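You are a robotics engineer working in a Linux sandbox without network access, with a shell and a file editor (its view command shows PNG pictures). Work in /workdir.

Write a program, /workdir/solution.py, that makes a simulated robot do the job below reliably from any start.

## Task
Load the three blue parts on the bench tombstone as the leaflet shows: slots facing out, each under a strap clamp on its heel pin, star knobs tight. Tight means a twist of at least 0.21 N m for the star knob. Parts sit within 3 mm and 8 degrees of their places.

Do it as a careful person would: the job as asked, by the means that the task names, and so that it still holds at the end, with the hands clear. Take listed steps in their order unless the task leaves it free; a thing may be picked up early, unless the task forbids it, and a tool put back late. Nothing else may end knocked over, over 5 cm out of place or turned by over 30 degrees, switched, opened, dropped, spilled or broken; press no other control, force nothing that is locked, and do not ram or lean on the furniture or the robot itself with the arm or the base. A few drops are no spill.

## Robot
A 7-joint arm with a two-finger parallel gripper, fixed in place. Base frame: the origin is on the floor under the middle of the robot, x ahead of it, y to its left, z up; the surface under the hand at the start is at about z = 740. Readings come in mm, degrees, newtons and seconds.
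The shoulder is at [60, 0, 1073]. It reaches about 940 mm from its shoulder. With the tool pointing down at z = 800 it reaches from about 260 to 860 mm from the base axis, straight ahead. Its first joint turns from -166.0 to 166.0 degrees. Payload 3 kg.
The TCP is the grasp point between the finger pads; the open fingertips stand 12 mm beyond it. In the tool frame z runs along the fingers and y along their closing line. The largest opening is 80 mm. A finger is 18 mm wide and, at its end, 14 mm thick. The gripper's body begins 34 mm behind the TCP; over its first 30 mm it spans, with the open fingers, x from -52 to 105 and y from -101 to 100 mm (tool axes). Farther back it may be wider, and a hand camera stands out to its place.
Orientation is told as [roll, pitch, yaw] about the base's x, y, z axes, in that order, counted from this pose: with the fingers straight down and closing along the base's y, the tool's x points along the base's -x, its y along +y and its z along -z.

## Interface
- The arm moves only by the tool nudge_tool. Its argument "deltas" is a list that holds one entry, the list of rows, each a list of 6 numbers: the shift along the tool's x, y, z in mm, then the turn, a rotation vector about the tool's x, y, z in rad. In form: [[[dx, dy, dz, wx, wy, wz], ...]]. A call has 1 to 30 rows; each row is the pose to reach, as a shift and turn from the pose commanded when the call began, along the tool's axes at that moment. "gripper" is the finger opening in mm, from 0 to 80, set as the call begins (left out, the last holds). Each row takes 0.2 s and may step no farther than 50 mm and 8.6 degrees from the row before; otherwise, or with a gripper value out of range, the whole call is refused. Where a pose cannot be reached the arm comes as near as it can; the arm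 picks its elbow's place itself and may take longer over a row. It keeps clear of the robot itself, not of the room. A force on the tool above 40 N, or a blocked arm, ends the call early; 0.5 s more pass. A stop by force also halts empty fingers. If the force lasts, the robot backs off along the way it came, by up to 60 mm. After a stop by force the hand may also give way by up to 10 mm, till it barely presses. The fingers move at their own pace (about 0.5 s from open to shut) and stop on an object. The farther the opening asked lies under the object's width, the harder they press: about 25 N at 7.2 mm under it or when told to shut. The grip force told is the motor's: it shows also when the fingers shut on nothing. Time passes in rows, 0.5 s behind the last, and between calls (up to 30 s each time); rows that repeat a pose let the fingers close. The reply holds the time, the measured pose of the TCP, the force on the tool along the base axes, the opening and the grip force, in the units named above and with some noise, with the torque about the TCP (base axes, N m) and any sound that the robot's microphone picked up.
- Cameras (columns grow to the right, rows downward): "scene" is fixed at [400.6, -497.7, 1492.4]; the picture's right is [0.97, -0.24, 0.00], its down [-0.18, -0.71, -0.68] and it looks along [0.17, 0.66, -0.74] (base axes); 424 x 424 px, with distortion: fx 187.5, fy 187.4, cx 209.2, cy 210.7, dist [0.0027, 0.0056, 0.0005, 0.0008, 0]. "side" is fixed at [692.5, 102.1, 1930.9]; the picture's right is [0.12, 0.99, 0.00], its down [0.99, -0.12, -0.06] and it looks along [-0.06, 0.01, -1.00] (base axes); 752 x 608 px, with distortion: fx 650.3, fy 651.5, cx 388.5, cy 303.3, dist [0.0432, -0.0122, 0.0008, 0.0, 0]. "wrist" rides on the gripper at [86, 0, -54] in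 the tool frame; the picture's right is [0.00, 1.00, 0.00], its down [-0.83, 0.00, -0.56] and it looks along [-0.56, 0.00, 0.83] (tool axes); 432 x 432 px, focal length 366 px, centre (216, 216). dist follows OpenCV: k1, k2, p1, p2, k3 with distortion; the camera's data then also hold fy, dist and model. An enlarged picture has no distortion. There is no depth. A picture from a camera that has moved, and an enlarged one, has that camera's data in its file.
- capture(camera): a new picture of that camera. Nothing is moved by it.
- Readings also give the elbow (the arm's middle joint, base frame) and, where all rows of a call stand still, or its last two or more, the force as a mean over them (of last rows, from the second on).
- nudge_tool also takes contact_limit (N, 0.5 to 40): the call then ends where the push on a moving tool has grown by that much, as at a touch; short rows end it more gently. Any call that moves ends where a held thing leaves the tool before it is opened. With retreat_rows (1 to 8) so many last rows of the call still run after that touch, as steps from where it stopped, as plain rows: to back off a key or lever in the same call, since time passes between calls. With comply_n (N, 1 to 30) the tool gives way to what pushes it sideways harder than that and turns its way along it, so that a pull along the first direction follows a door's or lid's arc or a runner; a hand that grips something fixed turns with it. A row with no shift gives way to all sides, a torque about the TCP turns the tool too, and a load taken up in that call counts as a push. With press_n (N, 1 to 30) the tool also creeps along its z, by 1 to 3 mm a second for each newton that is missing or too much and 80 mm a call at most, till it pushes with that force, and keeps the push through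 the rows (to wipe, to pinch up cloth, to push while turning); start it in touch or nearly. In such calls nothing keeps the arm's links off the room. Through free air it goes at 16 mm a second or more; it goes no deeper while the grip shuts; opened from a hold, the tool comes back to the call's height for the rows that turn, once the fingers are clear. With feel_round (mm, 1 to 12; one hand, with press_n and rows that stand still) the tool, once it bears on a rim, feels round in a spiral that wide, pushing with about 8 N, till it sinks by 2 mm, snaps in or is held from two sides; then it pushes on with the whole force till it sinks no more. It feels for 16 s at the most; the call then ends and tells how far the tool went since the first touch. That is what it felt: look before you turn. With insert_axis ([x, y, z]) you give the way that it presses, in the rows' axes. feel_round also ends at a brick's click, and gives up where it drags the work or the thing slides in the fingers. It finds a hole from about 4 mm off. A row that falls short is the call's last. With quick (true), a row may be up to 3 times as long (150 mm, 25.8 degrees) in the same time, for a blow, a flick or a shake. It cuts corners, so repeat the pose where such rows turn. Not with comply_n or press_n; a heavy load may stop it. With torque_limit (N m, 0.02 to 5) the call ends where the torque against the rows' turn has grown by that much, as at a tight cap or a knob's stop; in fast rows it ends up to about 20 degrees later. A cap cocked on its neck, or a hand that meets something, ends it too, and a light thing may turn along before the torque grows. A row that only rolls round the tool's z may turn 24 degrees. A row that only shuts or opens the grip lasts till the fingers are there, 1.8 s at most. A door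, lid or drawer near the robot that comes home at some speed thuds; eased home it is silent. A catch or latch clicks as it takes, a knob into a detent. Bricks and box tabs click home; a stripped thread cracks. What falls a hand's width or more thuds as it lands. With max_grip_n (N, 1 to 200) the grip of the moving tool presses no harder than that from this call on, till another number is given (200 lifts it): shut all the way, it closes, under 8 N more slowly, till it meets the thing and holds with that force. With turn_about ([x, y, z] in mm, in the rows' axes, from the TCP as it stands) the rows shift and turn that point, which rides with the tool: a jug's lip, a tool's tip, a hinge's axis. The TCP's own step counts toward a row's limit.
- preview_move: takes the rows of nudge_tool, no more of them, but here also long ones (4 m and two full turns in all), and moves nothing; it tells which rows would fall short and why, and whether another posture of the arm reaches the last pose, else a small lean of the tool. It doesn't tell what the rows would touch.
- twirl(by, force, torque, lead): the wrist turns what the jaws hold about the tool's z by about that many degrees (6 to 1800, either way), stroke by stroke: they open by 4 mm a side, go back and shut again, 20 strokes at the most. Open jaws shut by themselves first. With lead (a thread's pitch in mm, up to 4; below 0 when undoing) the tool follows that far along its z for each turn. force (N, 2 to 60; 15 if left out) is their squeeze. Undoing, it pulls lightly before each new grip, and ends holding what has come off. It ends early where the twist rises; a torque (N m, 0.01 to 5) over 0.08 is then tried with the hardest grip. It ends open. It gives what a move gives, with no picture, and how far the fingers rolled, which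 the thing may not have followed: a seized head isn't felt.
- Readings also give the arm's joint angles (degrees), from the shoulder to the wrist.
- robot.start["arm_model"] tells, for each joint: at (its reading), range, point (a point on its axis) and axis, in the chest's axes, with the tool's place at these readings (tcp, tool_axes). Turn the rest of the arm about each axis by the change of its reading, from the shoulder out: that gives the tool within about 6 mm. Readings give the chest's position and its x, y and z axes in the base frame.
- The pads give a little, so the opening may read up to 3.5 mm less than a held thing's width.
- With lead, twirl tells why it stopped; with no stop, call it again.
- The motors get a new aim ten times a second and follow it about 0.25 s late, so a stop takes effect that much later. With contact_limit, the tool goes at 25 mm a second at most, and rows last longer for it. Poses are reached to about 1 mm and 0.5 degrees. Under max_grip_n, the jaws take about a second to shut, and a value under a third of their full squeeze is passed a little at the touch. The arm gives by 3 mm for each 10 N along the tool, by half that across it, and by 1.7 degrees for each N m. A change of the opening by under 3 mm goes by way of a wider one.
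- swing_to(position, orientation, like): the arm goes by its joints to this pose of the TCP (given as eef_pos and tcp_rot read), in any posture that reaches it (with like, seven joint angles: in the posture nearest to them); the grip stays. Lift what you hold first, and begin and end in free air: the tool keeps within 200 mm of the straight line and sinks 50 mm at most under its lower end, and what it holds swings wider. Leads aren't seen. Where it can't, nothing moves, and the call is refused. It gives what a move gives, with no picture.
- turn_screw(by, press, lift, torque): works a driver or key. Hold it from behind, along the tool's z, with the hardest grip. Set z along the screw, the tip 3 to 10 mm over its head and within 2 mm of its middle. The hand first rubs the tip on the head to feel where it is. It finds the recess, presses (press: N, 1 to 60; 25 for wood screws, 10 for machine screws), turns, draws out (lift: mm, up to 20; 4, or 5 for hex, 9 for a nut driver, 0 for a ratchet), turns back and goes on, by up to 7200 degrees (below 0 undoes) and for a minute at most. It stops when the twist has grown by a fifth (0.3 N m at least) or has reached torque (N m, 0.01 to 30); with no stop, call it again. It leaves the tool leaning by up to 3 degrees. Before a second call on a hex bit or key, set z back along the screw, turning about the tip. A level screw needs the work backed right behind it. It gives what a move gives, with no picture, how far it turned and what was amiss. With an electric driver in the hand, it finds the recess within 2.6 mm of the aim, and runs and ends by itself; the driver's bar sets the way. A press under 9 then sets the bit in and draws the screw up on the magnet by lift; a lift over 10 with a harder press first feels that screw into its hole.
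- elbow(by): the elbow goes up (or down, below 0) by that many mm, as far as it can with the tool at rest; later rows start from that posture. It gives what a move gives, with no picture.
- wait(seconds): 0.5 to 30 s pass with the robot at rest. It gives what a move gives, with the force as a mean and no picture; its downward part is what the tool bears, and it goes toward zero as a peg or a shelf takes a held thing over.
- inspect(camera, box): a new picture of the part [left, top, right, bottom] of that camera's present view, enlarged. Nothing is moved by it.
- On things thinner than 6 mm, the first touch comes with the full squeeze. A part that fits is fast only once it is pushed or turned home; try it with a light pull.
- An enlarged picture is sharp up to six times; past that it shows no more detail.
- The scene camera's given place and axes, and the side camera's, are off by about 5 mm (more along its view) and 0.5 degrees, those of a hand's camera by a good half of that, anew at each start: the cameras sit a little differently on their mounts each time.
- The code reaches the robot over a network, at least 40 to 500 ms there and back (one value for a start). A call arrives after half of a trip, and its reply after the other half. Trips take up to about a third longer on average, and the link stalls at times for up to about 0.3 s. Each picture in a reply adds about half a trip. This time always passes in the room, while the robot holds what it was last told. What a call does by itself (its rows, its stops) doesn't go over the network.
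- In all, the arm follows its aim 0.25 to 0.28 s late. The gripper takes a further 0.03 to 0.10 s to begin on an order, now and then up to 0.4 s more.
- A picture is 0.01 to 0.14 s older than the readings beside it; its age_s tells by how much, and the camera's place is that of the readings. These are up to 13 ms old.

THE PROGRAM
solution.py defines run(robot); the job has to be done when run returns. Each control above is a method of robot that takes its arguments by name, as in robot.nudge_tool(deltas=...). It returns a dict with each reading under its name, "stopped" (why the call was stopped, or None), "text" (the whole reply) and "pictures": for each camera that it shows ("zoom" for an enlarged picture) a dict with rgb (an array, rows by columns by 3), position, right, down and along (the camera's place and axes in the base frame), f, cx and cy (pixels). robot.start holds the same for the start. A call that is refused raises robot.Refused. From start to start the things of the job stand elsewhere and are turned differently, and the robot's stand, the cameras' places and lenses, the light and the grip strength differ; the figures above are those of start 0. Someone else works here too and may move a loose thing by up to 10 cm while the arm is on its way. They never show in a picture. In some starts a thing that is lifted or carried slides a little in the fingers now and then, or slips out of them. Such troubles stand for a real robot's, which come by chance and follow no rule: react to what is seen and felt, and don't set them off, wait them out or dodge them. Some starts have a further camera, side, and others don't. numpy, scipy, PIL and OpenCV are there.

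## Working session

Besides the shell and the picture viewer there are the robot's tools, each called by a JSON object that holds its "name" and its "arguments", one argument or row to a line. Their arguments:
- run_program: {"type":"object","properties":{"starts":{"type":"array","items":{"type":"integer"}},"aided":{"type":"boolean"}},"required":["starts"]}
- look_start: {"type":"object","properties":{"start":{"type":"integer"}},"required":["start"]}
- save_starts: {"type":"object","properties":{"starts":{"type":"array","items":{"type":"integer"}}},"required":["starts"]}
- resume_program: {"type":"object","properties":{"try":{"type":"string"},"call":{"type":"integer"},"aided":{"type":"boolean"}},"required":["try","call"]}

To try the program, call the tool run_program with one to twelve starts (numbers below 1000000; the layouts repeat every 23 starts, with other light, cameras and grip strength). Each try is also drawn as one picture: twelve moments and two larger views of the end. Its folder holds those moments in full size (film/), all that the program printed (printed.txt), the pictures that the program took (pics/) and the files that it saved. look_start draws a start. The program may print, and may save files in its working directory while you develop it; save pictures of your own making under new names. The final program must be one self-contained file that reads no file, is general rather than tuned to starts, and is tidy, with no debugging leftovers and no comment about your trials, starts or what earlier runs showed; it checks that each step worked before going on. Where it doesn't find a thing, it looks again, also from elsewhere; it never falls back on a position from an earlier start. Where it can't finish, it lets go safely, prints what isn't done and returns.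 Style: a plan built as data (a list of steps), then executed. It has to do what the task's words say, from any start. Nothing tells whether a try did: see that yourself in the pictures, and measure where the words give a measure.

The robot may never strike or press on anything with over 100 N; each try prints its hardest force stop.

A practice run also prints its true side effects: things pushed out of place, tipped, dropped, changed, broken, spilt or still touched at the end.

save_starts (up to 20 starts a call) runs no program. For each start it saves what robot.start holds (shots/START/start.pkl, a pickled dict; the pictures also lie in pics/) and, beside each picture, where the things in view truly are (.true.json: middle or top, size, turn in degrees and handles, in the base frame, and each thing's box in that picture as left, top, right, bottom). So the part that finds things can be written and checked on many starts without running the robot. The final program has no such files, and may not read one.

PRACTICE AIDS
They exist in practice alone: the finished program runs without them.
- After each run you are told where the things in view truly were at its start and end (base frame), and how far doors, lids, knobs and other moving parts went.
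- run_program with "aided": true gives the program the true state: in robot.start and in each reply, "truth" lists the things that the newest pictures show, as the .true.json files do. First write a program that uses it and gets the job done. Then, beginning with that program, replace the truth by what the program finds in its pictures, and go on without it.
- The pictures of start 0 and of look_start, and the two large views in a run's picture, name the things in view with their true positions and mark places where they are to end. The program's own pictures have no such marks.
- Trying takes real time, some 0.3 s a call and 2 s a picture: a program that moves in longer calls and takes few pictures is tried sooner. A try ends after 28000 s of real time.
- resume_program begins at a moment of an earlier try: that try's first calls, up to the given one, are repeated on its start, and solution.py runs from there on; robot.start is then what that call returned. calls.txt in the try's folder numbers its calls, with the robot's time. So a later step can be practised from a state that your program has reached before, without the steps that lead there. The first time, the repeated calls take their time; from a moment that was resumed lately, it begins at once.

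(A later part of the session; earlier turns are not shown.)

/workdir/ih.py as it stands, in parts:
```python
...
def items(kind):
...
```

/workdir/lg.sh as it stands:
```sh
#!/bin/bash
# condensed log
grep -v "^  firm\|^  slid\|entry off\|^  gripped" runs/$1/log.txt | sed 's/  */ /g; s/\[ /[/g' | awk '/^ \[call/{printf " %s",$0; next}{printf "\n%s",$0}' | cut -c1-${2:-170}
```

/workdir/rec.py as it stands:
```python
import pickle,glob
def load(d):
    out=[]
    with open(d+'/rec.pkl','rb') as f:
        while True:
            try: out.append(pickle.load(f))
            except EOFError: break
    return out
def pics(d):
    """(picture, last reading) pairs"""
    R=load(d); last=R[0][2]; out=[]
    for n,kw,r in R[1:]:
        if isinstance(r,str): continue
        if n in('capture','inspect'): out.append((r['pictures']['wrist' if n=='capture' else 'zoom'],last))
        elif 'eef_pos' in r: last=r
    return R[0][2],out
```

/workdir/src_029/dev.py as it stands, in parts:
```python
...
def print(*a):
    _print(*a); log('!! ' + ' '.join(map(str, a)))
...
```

{"name": "run_program", "arguments": {
  "starts": [116,120,121,122,124,126,129,130,132,133,134,135]
}}

```text
start 116: the program ran to its end; ended at 1404 s after 494 calls; force stops 0; side effects: none; picture: runs/029_start116/film.png
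truly, at the start (base frame, mm): blue part middle [879.0, 345.0, 792.0], turned 102.0 degrees; heel pin middle [850.0, -321.0, 757.0], turned 117.0 degrees; strap clamp middle [490.0, -83.0, 748.0], turned 6.0 degrees; blue part middle [616.0, 387.0, 804.0], turned -31.0 degrees; heel pin middle [600.0, -103.0, 757.0], turned -148.0 degrees; strap clamp middle [753.0, -315.0, 748.0], turned 7.0 degrees; blue part middle [707.0, 449.0, 804.0], turned 122.0 degrees; heel pin middle [539.0, 29.0, 757.0], turned -158.0 degrees; strap clamp middle [648.0, -216.0, 748.0], turned -116.0 degrees; star knob middle [744.0, -229.0, 750.0], turned -24.0 degrees; star knob middle [816.0, 96.0, 750.0], turned -130.0 degrees; star knob middle [567.0, -346.0, 750.0], turned -49.0 degrees
truly, at the end (base frame, mm): blue part middle [685.0, 20.0, 850.0], turned -90.0 degrees; heel pin middle [746.0, 20.0, 889.0], turned -22.0 degrees; strap clamp middle [718.0, 21.0, 910.0], turned -90.0 degrees; blue part middle [685.0, 200.0, 850.0], turned -90.0 degrees; heel pin middle [746.0, 200.0, 889.0], turned -142.0 degrees; strap clamp middle [717.0, 199.0, 910.0], turned -90.0 degrees; blue part middle [685.0, 110.0, 850.0], turned -90.0 degrees; heel pin middle [746.0, 110.0, 889.0], turned -9.0 degrees; strap clamp middle [716.0, 110.0, 910.0], turned -90.0 degrees; star knob middle [716.0, 20.0, 928.0], turned -165.0 degrees; star knob middle [716.0, 110.0, 928.0], turned 139.0 degrees; star knob middle [716.0, 200.0, 928.0], turned 77.0 degrees
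The tombstone is loaded and the knobs are tight.

start 120: the program ran to its end; ended at 1506 s after 485 calls; force stops 0; side effects: none; picture: runs/029_start120/film.png
truly, at the start (base frame, mm): blue part middle [504.0, 333.0, 792.0], turned -63.0 degrees; heel pin middle [628.0, -245.0, 757.0], turned 104.0 degrees; strap clamp middle [709.0, -472.0, 748.0], turned -24.0 degrees; blue part middle [534.0, 122.0, 792.0], turned -47.0 degrees; heel pin middle [692.0, -138.0, 757.0], turned -175.0 degrees; strap clamp middle [658.0, -298.0, 748.0], turned 105.0 degrees; blue part middle [582.0, 300.0, 792.0], turned -179.0 degrees; heel pin middle [735.0, -275.0, 757.0], turned -7.0 degrees; strap clamp middle [790.0, -75.0, 748.0], turned 163.0 degrees; star knob middle [407.0, -170.0, 750.0], turned -55.0 degrees; star knob middle [627.0, -425.0, 750.0], turned -12.0 degrees; star knob middle [772.0, -164.0, 750.0], turned -6.0 degrees
truly, at the end (base frame, mm): blue part middle [635.0, 60.0, 850.0], turned -91.0 degrees; heel pin middle [696.0, 60.0, 889.0], turned 173.0 degrees; strap clamp middle [666.0, 150.0, 910.0], turned -91.0 degrees; blue part middle [635.0, -30.0, 850.0], turned -90.0 degrees; heel pin middle [696.0, 150.0, 889.0], turned 72.0 degrees; strap clamp middle [667.0, 61.0, 910.0], turned -92.0 degrees; blue part middle [635.0, 150.0, 850.0], turned -90.0 degrees; heel pin middle [696.0, -30.0, 889.0], turned 33.0 degrees; strap clamp middle [667.0, -30.0, 910.0], turned -90.0 degrees; star knob middle [666.0, 150.0, 928.0], turned 131.0 degrees; star knob middle [666.0, 60.0, 928.0], turned 128.0 degrees; star knob middle [666.0, -30.0, 928.0], turned 68.0 degrees
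load heel pin at the middle station: the heel pin is not where it was
load heel pin at the right station: no heel pin is to be seen
The tombstone is loaded and the knobs are tight.

start 121: the program ran to its end; ended at 1416 s after 489 calls; force stops 0; side effects: none; picture: runs/029_start121/film.png
truly, at the start (base frame, mm): blue part middle [867.0, 374.0, 754.0], turned 108.0 degrees; heel pin middle [513.0, -359.0, 757.0], turned 166.0 degrees; strap clamp middle [634.0, -337.0, 748.0], turned -161.0 degrees; blue part middle [686.0, 445.0, 754.0], turned -1.0 degrees; heel pin middle [813.0, -264.0, 757.0], turned 69.0 degrees; strap clamp middle [523.0, -263.0, 748.0], turned 143.0 degrees; blue part middle [813.0, 61.0, 792.0], turned 168.0 degrees; heel pin middle [585.0, -422.0, 757.0], turned -179.0 degrees; strap clamp middle [421.0, -322.0, 748.0], turned -132.0 degrees; star knob middle [634.0, -530.0, 750.0], turned -27.0 degrees; star knob middle [759.0, -334.0, 750.0], turned -43.0 degrees; star knob middle [719.0, -422.0, 750.0], turned 51.0 degrees
truly, at the end (base frame, mm): blue part middle [636.0, -80.0, 850.0], turned 90.0 degrees; heel pin middle [696.0, 10.0, 889.0], turned -96.0 degrees; strap clamp middle [667.0, -80.0, 910.0], turned -90.0 degrees; blue part middle [635.0, 100.0, 850.0], turned 90.0 degrees; heel pin middle [696.0, -80.0, 889.0], turned 67.0 degrees; strap clamp middle [667.0, 10.0, 910.0], turned -90.0 degrees; blue part middle [636.0, 10.0, 850.0], turned -90.0 degrees; heel pin middle [696.0, 100.0, 889.0], turned -151.0 degrees; strap clamp middle [667.0, 100.0, 910.0], turned -90.0 degrees; star knob middle [666.0, 100.0, 928.0], turned -113.0 degrees; star knob middle [666.0, -80.0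, 928.0], turned 123.0 degrees; star knob middle [666.0, 10.0, 928.0], turned 4.0 degrees
The tombstone is loaded and the knobs are tight.

start 122: the program ran to its end; ended at 1917 s after 654 calls; force stops 0; side effects: none; picture: runs/029_start122/film.png
truly, at the start (base frame, mm): blue part middle [680.0, 261.0, 804.0], turned -18.0 degrees; heel pin middle [613.0, -533.0, 757.0], turned 25.0 degrees; strap clamp middle [703.0, -390.0, 748.0], turned 47.0 degrees; blue part middle [518.0, 40.0, 792.0], turned -138.0 degrees; heel pin middle [810.0, -236.0, 757.0], turned -142.0 degrees; strap clamp middle [449.0, -177.0, 748.0], turned 22.0 degrees; blue part middle [805.0, 95.0, 792.0], turned 144.0 degrees; heel pin middle [675.0, -553.0, 757.0], turned -118.0 degrees; strap clamp middle [790.0, -465.0, 748.0], turned -83.0 degrees; star knob middle [539.0, -384.0, 750.0], turned 52.0 degrees; star knob middle [645.0, -480.0, 750.0], turned -78.0 degrees; star knob middle [802.0, -403.0, 750.0], turned 89.0 degrees
truly, at the end (base frame, mm): blue part middle [635.0, -130.0, 850.0], turned -90.0 degrees; heel pin middle [696.0, 50.0, 889.0], turned 3.0 degrees; strap clamp middle [667.0, -40.0, 910.0], turned -90.0 degrees; blue part middle [635.0, 50.0, 850.0], turned -90.0 degrees; heel pin middle [696.0, -130.0, 889.0], turned -36.0 degrees; strap clamp middle [668.0, 49.0, 910.0], turned -90.0 degrees; blue part middle [636.0, -40.0, 850.0], turned -90.0 degrees; heel pin middle [696.0, -40.0, 889.0], turned 79.0 degrees; strap clamp middle [668.0, -130.0, 910.0], turned -90.0 degrees; star knob middle [666.0, -40.0, 928.0], turned 12.0 degrees; star knob middle [666.0, 50.0, 928.0], turned -52.0 degrees; star knob middle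 [666.0, -130.0, 928.0], turned -170.0 degrees
load heel pin at the middle station: the heel pin did not come up well
load heel pin at the left station: the arm was stopped on its way (the held thing left the tool; the commanded pose is now the measured one)
load star knob at the left station: the star knob did not come up well
The tombstone is loaded and the knobs are tight.

start 124: the program ran to its end; ended at 1326 s after 465 calls; force stops 0; side effects: none; picture: runs/029_start124/film.png
truly, at the start (base frame, mm): blue part middle [776.0, 348.0, 792.0], turned 127.0 degrees; heel pin middle [750.0, -520.0, 757.0], turned -50.0 degrees; strap clamp middle [470.0, -236.0, 748.0], turned 34.0 degrees; blue part middle [481.0, 98.0, 792.0], turned -155.0 degrees; heel pin middle [626.0, -255.0, 757.0], turned -108.0 degrees; strap clamp middle [481.0, -529.0, 748.0], turned -27.0 degrees; blue part middle [558.0, 279.0, 804.0], turned -49.0 degrees; heel pin middle [795.0, 142.0, 757.0], turned 31.0 degrees; strap clamp middle [539.0, -330.0, 748.0], turned 95.0 degrees; star knob middle [734.0, -211.0, 750.0], turned 139.0 degrees; star knob middle [730.0, -97.0, 750.0], turned -127.0 degrees; star knob middle [674.0, -317.0, 750.0], turned -67.0 degrees
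truly, at the end (base frame, mm): blue part middle [585.0, -80.0, 850.0], turned -90.0 degrees; heel pin middle [646.0, -80.0, 889.0], turned 138.0 degrees; strap clamp middle [617.0, -80.0, 910.0], turned -90.0 degrees; blue part middle [585.0, 10.0, 850.0], turned -90.0 degrees; heel pin middle [646.0, 100.0, 889.0], turned 0.0 degrees; strap clamp middle [617.0, 100.0, 910.0], turned -90.0 degrees; blue part middle [586.0, 100.0, 850.0], turned -90.0 degrees; heel pin middle [646.0, 10.0, 889.0], turned -46.0 degrees; strap clamp middle [618.0, 11.0, 910.0], turned -90.0 degrees; star knob middle [616.0, 100.0, 928.0], turned 82.0 degrees; star knob middle [616.0, -80.0, 928.0], turned -36.0 degrees; star knob middle [616.0, 10.0, 928.0], turned 23.0 degrees
The tombstone is loaded and the knobs are tight.

start 126: the program ran to its end; ended at 1347 s after 492 calls; force stops 1, the hardest at 40 N; side effects: none; picture: runs/029_start126/film.png
truly, at the start (base frame, mm): blue part middle [612.0, 301.0, 804.0], turned 99.0 degrees; heel pin middle [423.0, -238.0, 757.0], turned -179.0 degrees; strap clamp middle [477.0, -539.0, 748.0], turned -51.0 degrees; blue part middle [783.0, 192.0, 792.0], turned -107.0 degrees; heel pin middle [734.0, -22.0, 757.0], turned -71.0 degrees; strap clamp middle [532.0, -416.0, 748.0], turned -109.0 degrees; blue part middle [736.0, 375.0, 754.0], turned 4.0 degrees; heel pin middle [812.0, 24.0, 757.0], turned 1.0 degrees; strap clamp middle [734.0, -382.0, 748.0], turned 7.0 degrees; star knob middle [611.0, -232.0, 750.0], turned -127.0 degrees; star knob middle [398.0, -143.0, 750.0], turned 171.0 degrees; star knob middle [496.0, -178.0, 750.0], turned 98.0 degrees
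truly, at the end (base frame, mm): blue part middle [585.0, -40.0, 850.0], turned -90.0 degrees; heel pin middle [646.0, -40.0, 889.0], turned -171.0 degrees; strap clamp middle [618.0, -130.0, 910.0], turned -90.0 degrees; blue part middle [586.0, 50.0, 850.0], turned -91.0 degrees; heel pin middle [646.0, -130.0, 889.0], turned 116.0 degrees; strap clamp middle [617.0, -40.0, 910.0], turned -90.0 degrees; blue part middle [586.0, -130.0, 850.0], turned 90.0 degrees; heel pin middle [646.0, 50.0, 889.0], turned 11.0 degrees; strap clamp middle [617.0, 50.0, 910.0], turned -90.0 degrees; star knob middle [616.0, -40.0, 928.0], turned -102.0 degrees; star knob middle [616.0, -130.0, 928.0], turned 18.0 degrees; star knob middle [616.0, 50.0, 928.0], turned 158.0 degrees
The tombstone is loaded and the knobs are tight.

start 129: the program ran to its end; ended at 1327 s after 471 calls; force stops 0; side effects: none; picture: runs/029_start129/film.png
truly, at the start (base frame, mm): blue part middle [614.0, 340.0, 804.0], turned -18.0 degrees; heel pin middle [733.0, 108.0, 757.0], turned 72.0 degrees; strap clamp middle [749.0, -249.0, 748.0], turned -46.0 degrees; blue part middle [823.0, 382.0, 766.0], turned -5.0 degrees; heel pin middle [506.0, 4.0, 757.0], turned 71.0 degrees; strap clamp middle [620.0, -419.0, 748.0], turned -46.0 degrees; blue part middle [464.0, 300.0, 792.0], turned 9.0 degrees; heel pin middle [441.0, -189.0, 757.0], turned 54.0 degrees; strap clamp middle [464.0, -127.0, 748.0], turned -122.0 degrees; star knob middle [745.0, -341.0, 750.0], turned -171.0 degrees; star knob middle [769.0, -108.0, 750.0], turned 59.0 degrees; star knob middle [544.0, -370.0, 750.0], turned -128.0 degrees
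truly, at the end (base frame, mm): blue part middle [586.0, 150.0, 850.0], turned -90.0 degrees; heel pin middle [646.0, -30.0, 889.0], turned -2.0 degrees; strap clamp middle [616.0, -30.0, 910.0], turned -90.0 degrees; blue part middle [585.0, -30.0, 850.0], turned 90.0 degrees; heel pin middle [646.0, 150.0, 889.0], turned 29.0 degrees; strap clamp middle [617.0, 60.0, 910.0], turned -90.0 degrees; blue part middle [586.0, 60.0, 850.0], turned -90.0 degrees; heel pin middle [646.0, 60.0, 889.0], turned -9.0 degrees; strap clamp middle [617.0, 149.0, 910.0], turned -90.0 degrees; star knob middle [616.0, 150.0, 928.0], turned -106.0 degrees; star knob middle [616.0, -30.0, 928.0], turned 135.0 degrees; star knob middle [616.0, 60.0, 928.0], turned 153.0 degrees
load heel pin at the left station: the heel pin is not where it was
The tombstone is loaded and the knobs are tight.

start 130: the program ran to its end; ended at 1189 s after 430 calls; force stops 1, the hardest at 40 N; side effects: none; picture: runs/029_start130/film.png
truly, at the start (base frame, mm): blue part middle [708.0, 387.0, 804.0], turned -134.0 degrees; heel pin middle [865.0, -81.0, 757.0], turned 60.0 degrees; strap clamp middle [644.0, -223.0, 748.0], turned -12.0 degrees; blue part middle [638.0, 399.0, 804.0], turned -125.0 degrees; heel pin middle [820.0, 112.0, 757.0], turned 116.0 degrees; strap clamp middle [726.0, -219.0, 748.0], turned 66.0 degrees; blue part middle [813.0, 184.0, 792.0], turned -112.0 degrees; heel pin middle [628.0, -151.0, 757.0], turned -124.0 degrees; strap clamp middle [783.0, -347.0, 748.0], turned -105.0 degrees; star knob middle [539.0, 72.0, 750.0], turned -35.0 degrees; star knob middle [505.0, -274.0, 750.0], turned -146.0 degrees; star knob middle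 [731.0, -407.0, 750.0], turned -87.0 degrees
truly, at the end (base frame, mm): blue part middle [635.0, 110.0, 850.0], turned -91.0 degrees; heel pin middle [696.0, 200.0, 889.0], turned -113.0 degrees; strap clamp middle [666.0, 200.0, 910.0], turned -90.0 degrees; blue part middle [636.0, 20.0, 850.0], turned -90.0 degrees; heel pin middle [696.0, 110.0, 889.0], turned -82.0 degrees; strap clamp middle [667.0, 110.0, 910.0], turned -90.0 degrees; blue part middle [636.0, 200.0, 850.0], turned -90.0 degrees; heel pin middle [696.0, 20.0, 889.0], turned -53.0 degrees; strap clamp middle [667.0, 20.0, 910.0], turned -90.0 degrees; star knob middle [666.0, 200.0, 928.0], turned 70.0 degrees; star knob middle [666.0, 110.0, 928.0], turned 132.0 degrees; star knob middle [666.0, 20.0, 928.0], turned 11.0 degrees
load strap clamp at the left station: the strap clamp is not where it was
The tombstone is loaded and the knobs are tight.

start 132: the program ran to its end; ended at 953 s after 446 calls; force stops 0; side effects: none; picture: runs/029_start132/film.png
truly, at the start (base frame, mm): blue part middle [706.0, 250.0, 804.0], turned 54.0 degrees; heel pin middle [636.0, -247.0, 757.0], turned -15.0 degrees; strap clamp middle [706.0, -477.0, 748.0], turned 172.0 degrees; blue part middle [512.0, 131.0, 754.0], turned 130.0 degrees; heel pin middle [764.0, -157.0, 757.0], turned 161.0 degrees; strap clamp middle [505.0, -405.0, 748.0], turned -72.0 degrees; blue part middle [793.0, 121.0, 792.0], turned 91.0 degrees; heel pin middle [615.0, -307.0, 757.0], turned -135.0 degrees; strap clamp middle [811.0, -248.0, 748.0], turned 60.0 degrees; star knob middle [840.0, -63.0, 750.0], turned 74.0 degrees; star knob middle [666.0, -369.0, 750.0], turned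 161.0 degrees; star knob middle [528.0, -192.0, 750.0], turned 93.0 degrees
truly, at the end (base frame, mm): blue part middle [1013.0, 236.0, 766.0], turned -99.0 degrees; heel pin middle [636.0, -247.0, 757.0], turned -15.0 degrees; strap clamp middle [706.0, -477.0, 748.0], turned 172.0 degrees; blue part middle [636.0, 50.0, 850.0], turned 90.0 degrees; heel pin middle [764.0, -157.0, 757.0], turned 161.0 degrees; strap clamp middle [505.0, -405.0, 748.0], turned -72.0 degrees; blue part middle [636.0, -40.0, 850.0], turned -90.0 degrees; heel pin middle [615.0, -307.0, 757.0], turned -135.0 degrees; strap clamp middle [811.0, -248.0, 748.0], turned 60.0 degrees; star knob middle [840.0, -63.0, 750.0], turned 74.0 degrees; star knob middle [666.0, -369.0, 750.0], turned 161.0 degrees; star knob middle [528.0, -192.0, 750.0], turned 93.0 degrees
load blue part at the middle station: the arm was stopped on its way (the held thing left the tool; the commanded pose is now the measured one)
load blue part at the left station: the blue part slipped out
load blue part at the right station: no blue part is to be seen
load blue part at the right station: no blue part is to be seen
load blue part at the right station: no blue part is to be seen
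Not done: load blue part at the right station; inspect blue part; clear; load heel pin at the middle station; load heel pin at the left station; load heel pin at the right station; inspect heel pin; load strap clamp at the middle station; load strap clamp at the left station; load strap clamp at the right station; inspect strap clamp; load star knob at the middle station; tighten star knob at the middle station; load star knob at the left station; tighten star knob at the left station; load star knob at the right station; tighten star knob at the right station; inspect star knob

start 133: the program ran to its end; ended at 1350 s after 430 calls; force stops 0; side effects: none; picture: runs/029_start133/film.png
truly, at the start (base frame, mm): blue part middle [656.0, 274.0, 792.0], turned -152.0 degrees; heel pin middle [722.0, -123.0, 757.0], turned -52.0 degrees; strap clamp middle [682.0, -241.0, 748.0], turned -7.0 degrees; blue part middle [756.0, 295.0, 792.0], turned 12.0 degrees; heel pin middle [431.0, 128.0, 757.0], turned -6.0 degrees; strap clamp middle [385.0, -86.0, 748.0], turned -15.0 degrees; blue part middle [675.0, 450.0, 792.0], turned -9.0 degrees; heel pin middle [536.0, -227.0, 757.0], turned -9.0 degrees; strap clamp middle [688.0, -466.0, 748.0], turned 90.0 degrees; star knob middle [560.0, -346.0, 750.0], turned -21.0 degrees; star knob middle [456.0, -83.0, 750.0], turned -31.0 degrees; star knob middle [636.0, -403.0, 750.0], turned 122.0 degrees
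truly, at the end (base frame, mm): blue part middle [585.0, 60.0, 850.0], turned -90.0 degrees; heel pin middle [646.0, -30.0, 889.0], turned -18.0 degrees; strap clamp middle [616.0, 150.0, 910.0], turned -90.0 degrees; blue part middle [585.0, 150.0, 850.0], turned -90.0 degrees; heel pin middle [646.0, 150.0, 889.0], turned -111.0 degrees; strap clamp middle [616.0, -30.0, 910.0], turned -90.0 degrees; blue part middle [586.0, -30.0, 850.0], turned -90.0 degrees; heel pin middle [646.0, 60.0, 889.0], turned -99.0 degrees; strap clamp middle [618.0, 60.0, 910.0], turned -90.0 degrees; star knob middle [616.0, 60.0, 928.0], turned 69.0 degrees; star knob middle [616.0, -30.0, 928.0], turned 71.0 degrees; star knob middle [616.0, 150.0, 928.0], turned -110.0 degrees
The tombstone is loaded and the knobs are tight.

start 134: the program ran to its end; ended at 1375 s after 441 calls; force stops 0; side effects: none; picture: runs/029_start134/film.png
truly, at the start (base frame, mm): blue part middle [757.0, 314.0, 792.0], turned -79.0 degrees; heel pin middle [496.0, 18.0, 757.0], turned -104.0 degrees; strap clamp middle [793.0, -50.0, 748.0], turned -94.0 degrees; blue part middle [674.0, 328.0, 792.0], turned -142.0 degrees; heel pin middle [795.0, -106.0, 757.0], turned 32.0 degrees; strap clamp middle [752.0, -409.0, 748.0], turned 62.0 degrees; blue part middle [680.0, 505.0, 792.0], turned -173.0 degrees; heel pin middle [547.0, -136.0, 757.0], turned 156.0 degrees; strap clamp middle [522.0, -72.0, 748.0], turned 58.0 degrees; star knob middle [783.0, -152.0, 750.0], turned -175.0 degrees; star knob middle [795.0, 160.0, 750.0], turned 101.0 degrees; star knob middle [451.0, -204.0, 750.0], turned 7.0 degrees
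truly, at the end (base frame, mm): blue part middle [635.0, 110.0, 850.0], turned -89.0 degrees; heel pin middle [696.0, 110.0, 889.0], turned 162.0 degrees; strap clamp middle [667.0, 200.0, 910.0], turned -90.0 degrees; blue part middle [635.0, 200.0, 850.0], turned -90.0 degrees; heel pin middle [696.0, 200.0, 889.0], turned -47.0 degrees; strap clamp middle [666.0, 111.0, 910.0], turned -90.0 degrees; blue part middle [635.0, 20.0, 850.0], turned -90.0 degrees; heel pin middle [696.0, 20.0, 889.0], turned 121.0 degrees; strap clamp middle [668.0, 20.0, 910.0], turned -90.0 degrees; star knob middle [666.0, 20.0, 928.0], turned 8.0 degrees; star knob middle [666.0, 110.0, 928.0], turned -109.0 degrees; star knob middle [666.0, 200.0, 928.0], turned 68.0 degrees
The tombstone is loaded and the knobs are tight.

start 135: the program ran to its end; ended at 1472 s after 526 calls; force stops 0; side effects: none; picture: runs/029_start135/film.png
truly, at the start (base frame, mm): blue part middle [702.0, 332.0, 792.0], turned -178.0 degrees; heel pin middle [462.0, -201.0, 757.0], turned -43.0 degrees; strap clamp middle [802.0, -3.0, 748.0], turned 78.0 degrees; blue part middle [626.0, 506.0, 792.0], turned 165.0 degrees; heel pin middle [515.0, 224.0, 757.0], turned -34.0 degrees; strap clamp middle [697.0, -243.0, 748.0], turned 12.0 degrees; blue part middle [534.0, 288.0, 792.0], turned -109.0 degrees; heel pin middle [779.0, -236.0, 757.0], turned 25.0 degrees; strap clamp middle [807.0, -106.0, 748.0], turned -132.0 degrees; star knob middle [606.0, -230.0, 750.0], turned 97.0 degrees; star knob middle [646.0, -335.0, 750.0], turned -140.0 degrees; star knob middle [798.0, -340.0, 750.0], turned -1.0 degrees
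truly, at the end (base frame, mm): blue part middle [636.0, 20.0, 850.0], turned -90.0 degrees; heel pin middle [696.0, 110.0, 889.0], turned -106.0 degrees; strap clamp middle [667.0, 20.0, 910.0], turned -90.0 degrees; blue part middle [636.0, 110.0, 850.0], turned -90.0 degrees; heel pin middle [696.0, 200.0, 889.0], turned -22.0 degrees; strap clamp middle [667.0, 109.0, 910.0], turned -90.0 degrees; blue part middle [635.0, 200.0, 850.0], turned -90.0 degrees; heel pin middle [696.0, 20.0, 889.0], turned 166.0 degrees; strap clamp middle [666.0, 200.0, 910.0], turned -90.0 degrees; star knob middle [666.0, 110.0, 928.0], turned -117.0 degrees; star knob middle [666.0, 200.0, 928.0], turned -57.0 degrees; star knob middle [666.0, 20.0, 928.0], turned 123.0 degrees
load blue part at the right station: the blue part did not come up well
load heel pin at the right station: the heel pin did not come up well
load star knob at the right station: the star knob is not where it was
The tombstone is loaded and the knobs are tight.
```

```bash
cd /workdir && export OMP_NUM_THREADS=1 OPENBLAS_NUM_THREADS=1; ./lg.sh 029_start132 130 | head -24; cat > t52.py <<'E'
from rec import load
import sys,glob
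for d in sorted(glob.glob(sys.argv[1]+'_start*/')):
    R=load(d)
    for i,(n,kw,r) in enumerate(R):
        if isinstance(r,dict) and r.get('stopped') and not any(k in r['stopped'] for k in('as much as was asked','twist at the wrist','sank')): print(d[5:-1],i,n,{a:b for a,b in kw.items() if a not in('deltas','position','orientation','like')},r['eef_pos'],r['stopped'][:70])
E
python3 t52.py runs/029; grep -c CRASH runs/029*/log.txt | grep -v ":0"
```

```text
survey (0 s)  [call 0]
bench [650.2 -40.1 740.4] 0.0 share 0.90 leaflet 0.61
survey part [512 130 754] 90 | part [706 251 804] 0 | part [793 121 792] 0 | pin [636 -247 757] 0 | pin [615 -307 760] 2 | pin [76
load blue part at the middle station (43 s)  [call 28]
 blue part at [705.9 249.6 804. ] cost 0.6 lean 7 grasp [0. 0. 18.]
 confirm 0.74 [0.4 -0.2 0. ] -1.0
!! load blue part at the middle station: the arm was stopped on its way (the held thing left the tool; the commanded pose is now t
load blue part at the middle station (110 s)  [call 45]
survey part [512 131 754] 90 | part [793 121 792] 0 | pin [636 -247 757] 0 | pin [615 -307 760] 2 | pin [763 -155 758] 6 | lamp [8
survey part [512 130 754] 90 | part [793 121 792] 0 | pin [636 -247 757] 0 | pin [615 -306 757] 2 | pin [764 -155 757] 6 | lamp [8
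survey part [512 130 754] 90 | part [793 121 792] 0 | pin [636 -247 757] 0 | pin [615 -306 757] 2 | pin [764 -155 757] 6 | lamp [8
load blue part at the middle station (219 s)  [call 100]
 blue part at [792.9 121.1 792. ] cost 0.6 lean 7 grasp [0. 0. 18.]
 confirm 0.96 [0.3 -0.2 0. ] -0.0
 left -0.3 early 0.0 off [0.2 -0. -0.3] force [0.4, 0.4, -0.1]
load blue part at the left station (289 s)  [call 125]
 blue part at [511.6 130.4 754. ] cost 7.0 lean 22 grasp [-3.7 0. 53.5]
 confirm 0.87 [-0.4 0. 0. ] 0.1
 staging at [430. 400. 740.]
load blue part at the left station (344 s)  [call 149]
 blue part at [430.7 399.5 792. ] cost 0.6 lean 8 grasp [0. 0. 86.]
 confirm 0.96 [-0.8 -0. 0. ] 0.3
!! load blue part at the left station: the blue part slipped out
029_start122 123 nudge_tool {} [612.9, -532.5, 861.7] stopped in row 8: the held thing left the tool; the commanded pose is 
029_start122 208 swing_to {} [434.7, 401.1, 885.0] the held thing left the tool; the commanded pose is now the measured o
029_start122 495 nudge_tool {} [643.1, -481.1, 839.0] stopped in row 8: the held thing left the tool; the commanded pose is 
029_start126 321 nudge_tool {'gripper': 0.0} [382.4, 401.8, 755.3] stopped in row 1: the force on the tool passed its limit at 40 N (the 
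029_start130 281 nudge_tool {'gripper': 0.0} [504.2, -273.8, 755.9] stopped in row 1: the force on the tool passed its limit at 40 N (the 
029_start132 45 swing_to {} [710.4, 180.6, 1072.1] the held thing left the tool; the commanded pose is now the measured o
029_start132 168 nudge_tool {'contact_limit': 5.0} [629.4, 50.2, 942.4] stopped in row 10: the held thing left the tool; the commanded pose is
029_start135 90 nudge_tool {} [702.1, 331.5, 919.3] stopped in row 8: the held thing left the tool; the commanded pose is 
029_start135 207 nudge_tool {} [779.2, -237.1, 903.2] stopped in row 9: the held thing left the tool; the commanded pose is 
```

```bash
cd /workdir && ls && wc -l src/*
```

```text
P0.pkl
ba0.py
ba1.py
base.py
benches.pkl
build.py
devlib.py
ds.py
final_preview.py
ih.py
leaflets.pkl
lg.sh
lib.py
m1.py
m2.py
mont.py
p_probe.py
p_survey.py
pics
rec.py
replay.py
runs
shots
solution.py
src
src_026
src_029
st.py
start0
sub.py
t1.py
t10.py
t11.py
t12.py
t13.py
t14.py
t15.py
t16.py
t17.py
t18.py
t19.py
t2.py
t20.py
t21.py
t22.py
t23.py
t24.py
t25.py
t26.py
t27.py
t28.py
t3.py
t30.py
t31.py
t32.py
t33.py
t34.py
t35.py
t36.py
t37.py
t38.py
t39.py
t4.py
t40.py
t41.py
t42.py
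t43.py
t44.py
t45.py
t46.py
t47.py
t48.py
t49.py
t5.py
t50.py
t51.py
t52.py
t6.py
t7.py
t8.py
t9.py
tools.py
unused.py
v
x1.py
x2.py
Rack, bar, table (x -380..440, y+-615) ARE fixed in the bench frame; only the leaflet varies (foot x 195..260, yaw +-10). Survey dataset for all 23 layouts: runs/011-015 (ds.py: rundir(n), views(dir), truth(n); benches.pkl = (bench, cam correction)); last 13 views = 5 calib + 8 overhead. Bench fit good to 0.3mm; accept guess if single-view fit share>0.6. Start tool pose varies (z>=1069, rot 0).
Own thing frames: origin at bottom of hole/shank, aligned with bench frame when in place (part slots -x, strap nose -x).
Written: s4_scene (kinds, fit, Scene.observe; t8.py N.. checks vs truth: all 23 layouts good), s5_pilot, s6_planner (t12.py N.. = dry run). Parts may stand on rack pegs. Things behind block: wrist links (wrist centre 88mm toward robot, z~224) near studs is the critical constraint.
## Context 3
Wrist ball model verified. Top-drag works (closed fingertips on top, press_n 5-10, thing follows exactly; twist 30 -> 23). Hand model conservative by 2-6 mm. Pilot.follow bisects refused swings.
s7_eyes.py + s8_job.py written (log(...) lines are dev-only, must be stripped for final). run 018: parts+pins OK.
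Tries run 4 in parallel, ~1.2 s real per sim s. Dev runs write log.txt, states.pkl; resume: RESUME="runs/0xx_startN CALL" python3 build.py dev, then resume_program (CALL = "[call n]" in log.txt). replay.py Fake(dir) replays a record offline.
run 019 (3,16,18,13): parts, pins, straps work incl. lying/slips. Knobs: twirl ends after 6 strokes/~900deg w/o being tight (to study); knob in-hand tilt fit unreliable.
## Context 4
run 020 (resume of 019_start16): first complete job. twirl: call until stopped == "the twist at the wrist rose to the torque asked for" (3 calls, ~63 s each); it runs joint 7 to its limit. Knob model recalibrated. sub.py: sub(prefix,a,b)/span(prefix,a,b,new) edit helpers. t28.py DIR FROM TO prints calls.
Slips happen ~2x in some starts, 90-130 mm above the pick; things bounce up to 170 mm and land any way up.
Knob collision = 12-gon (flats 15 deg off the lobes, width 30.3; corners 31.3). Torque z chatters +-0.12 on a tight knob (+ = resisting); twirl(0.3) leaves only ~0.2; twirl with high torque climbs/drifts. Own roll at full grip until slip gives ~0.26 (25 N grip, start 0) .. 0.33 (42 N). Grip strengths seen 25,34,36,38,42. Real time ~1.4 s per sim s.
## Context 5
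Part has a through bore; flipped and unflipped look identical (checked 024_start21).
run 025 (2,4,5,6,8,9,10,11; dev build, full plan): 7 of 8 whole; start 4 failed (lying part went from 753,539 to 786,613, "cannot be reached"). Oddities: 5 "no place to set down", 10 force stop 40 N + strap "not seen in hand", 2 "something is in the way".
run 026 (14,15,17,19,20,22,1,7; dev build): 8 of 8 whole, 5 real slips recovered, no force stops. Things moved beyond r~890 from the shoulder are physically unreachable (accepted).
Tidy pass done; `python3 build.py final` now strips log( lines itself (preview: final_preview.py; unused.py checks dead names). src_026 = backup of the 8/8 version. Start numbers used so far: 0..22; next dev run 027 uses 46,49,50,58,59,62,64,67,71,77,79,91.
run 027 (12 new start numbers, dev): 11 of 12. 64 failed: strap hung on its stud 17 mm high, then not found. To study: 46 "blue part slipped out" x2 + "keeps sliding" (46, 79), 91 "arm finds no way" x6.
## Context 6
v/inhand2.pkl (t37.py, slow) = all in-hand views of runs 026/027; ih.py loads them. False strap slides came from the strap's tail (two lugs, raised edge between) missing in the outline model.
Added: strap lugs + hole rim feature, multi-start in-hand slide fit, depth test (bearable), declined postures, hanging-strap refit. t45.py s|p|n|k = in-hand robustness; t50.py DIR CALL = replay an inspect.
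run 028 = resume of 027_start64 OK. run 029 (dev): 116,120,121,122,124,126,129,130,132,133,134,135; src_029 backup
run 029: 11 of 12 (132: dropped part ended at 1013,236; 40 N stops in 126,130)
    50 src/dev.py
   225 src/s1_geometry.py
   154 src/s2_arm.py
   303 src/s3_camera.py
   372 src/s4_scene.py
   108 src/s5_pilot.py
   272 src/s6_planner.py
   159 src/s7_eyes.py
   398 src/s8_job.py
  2041 total
```

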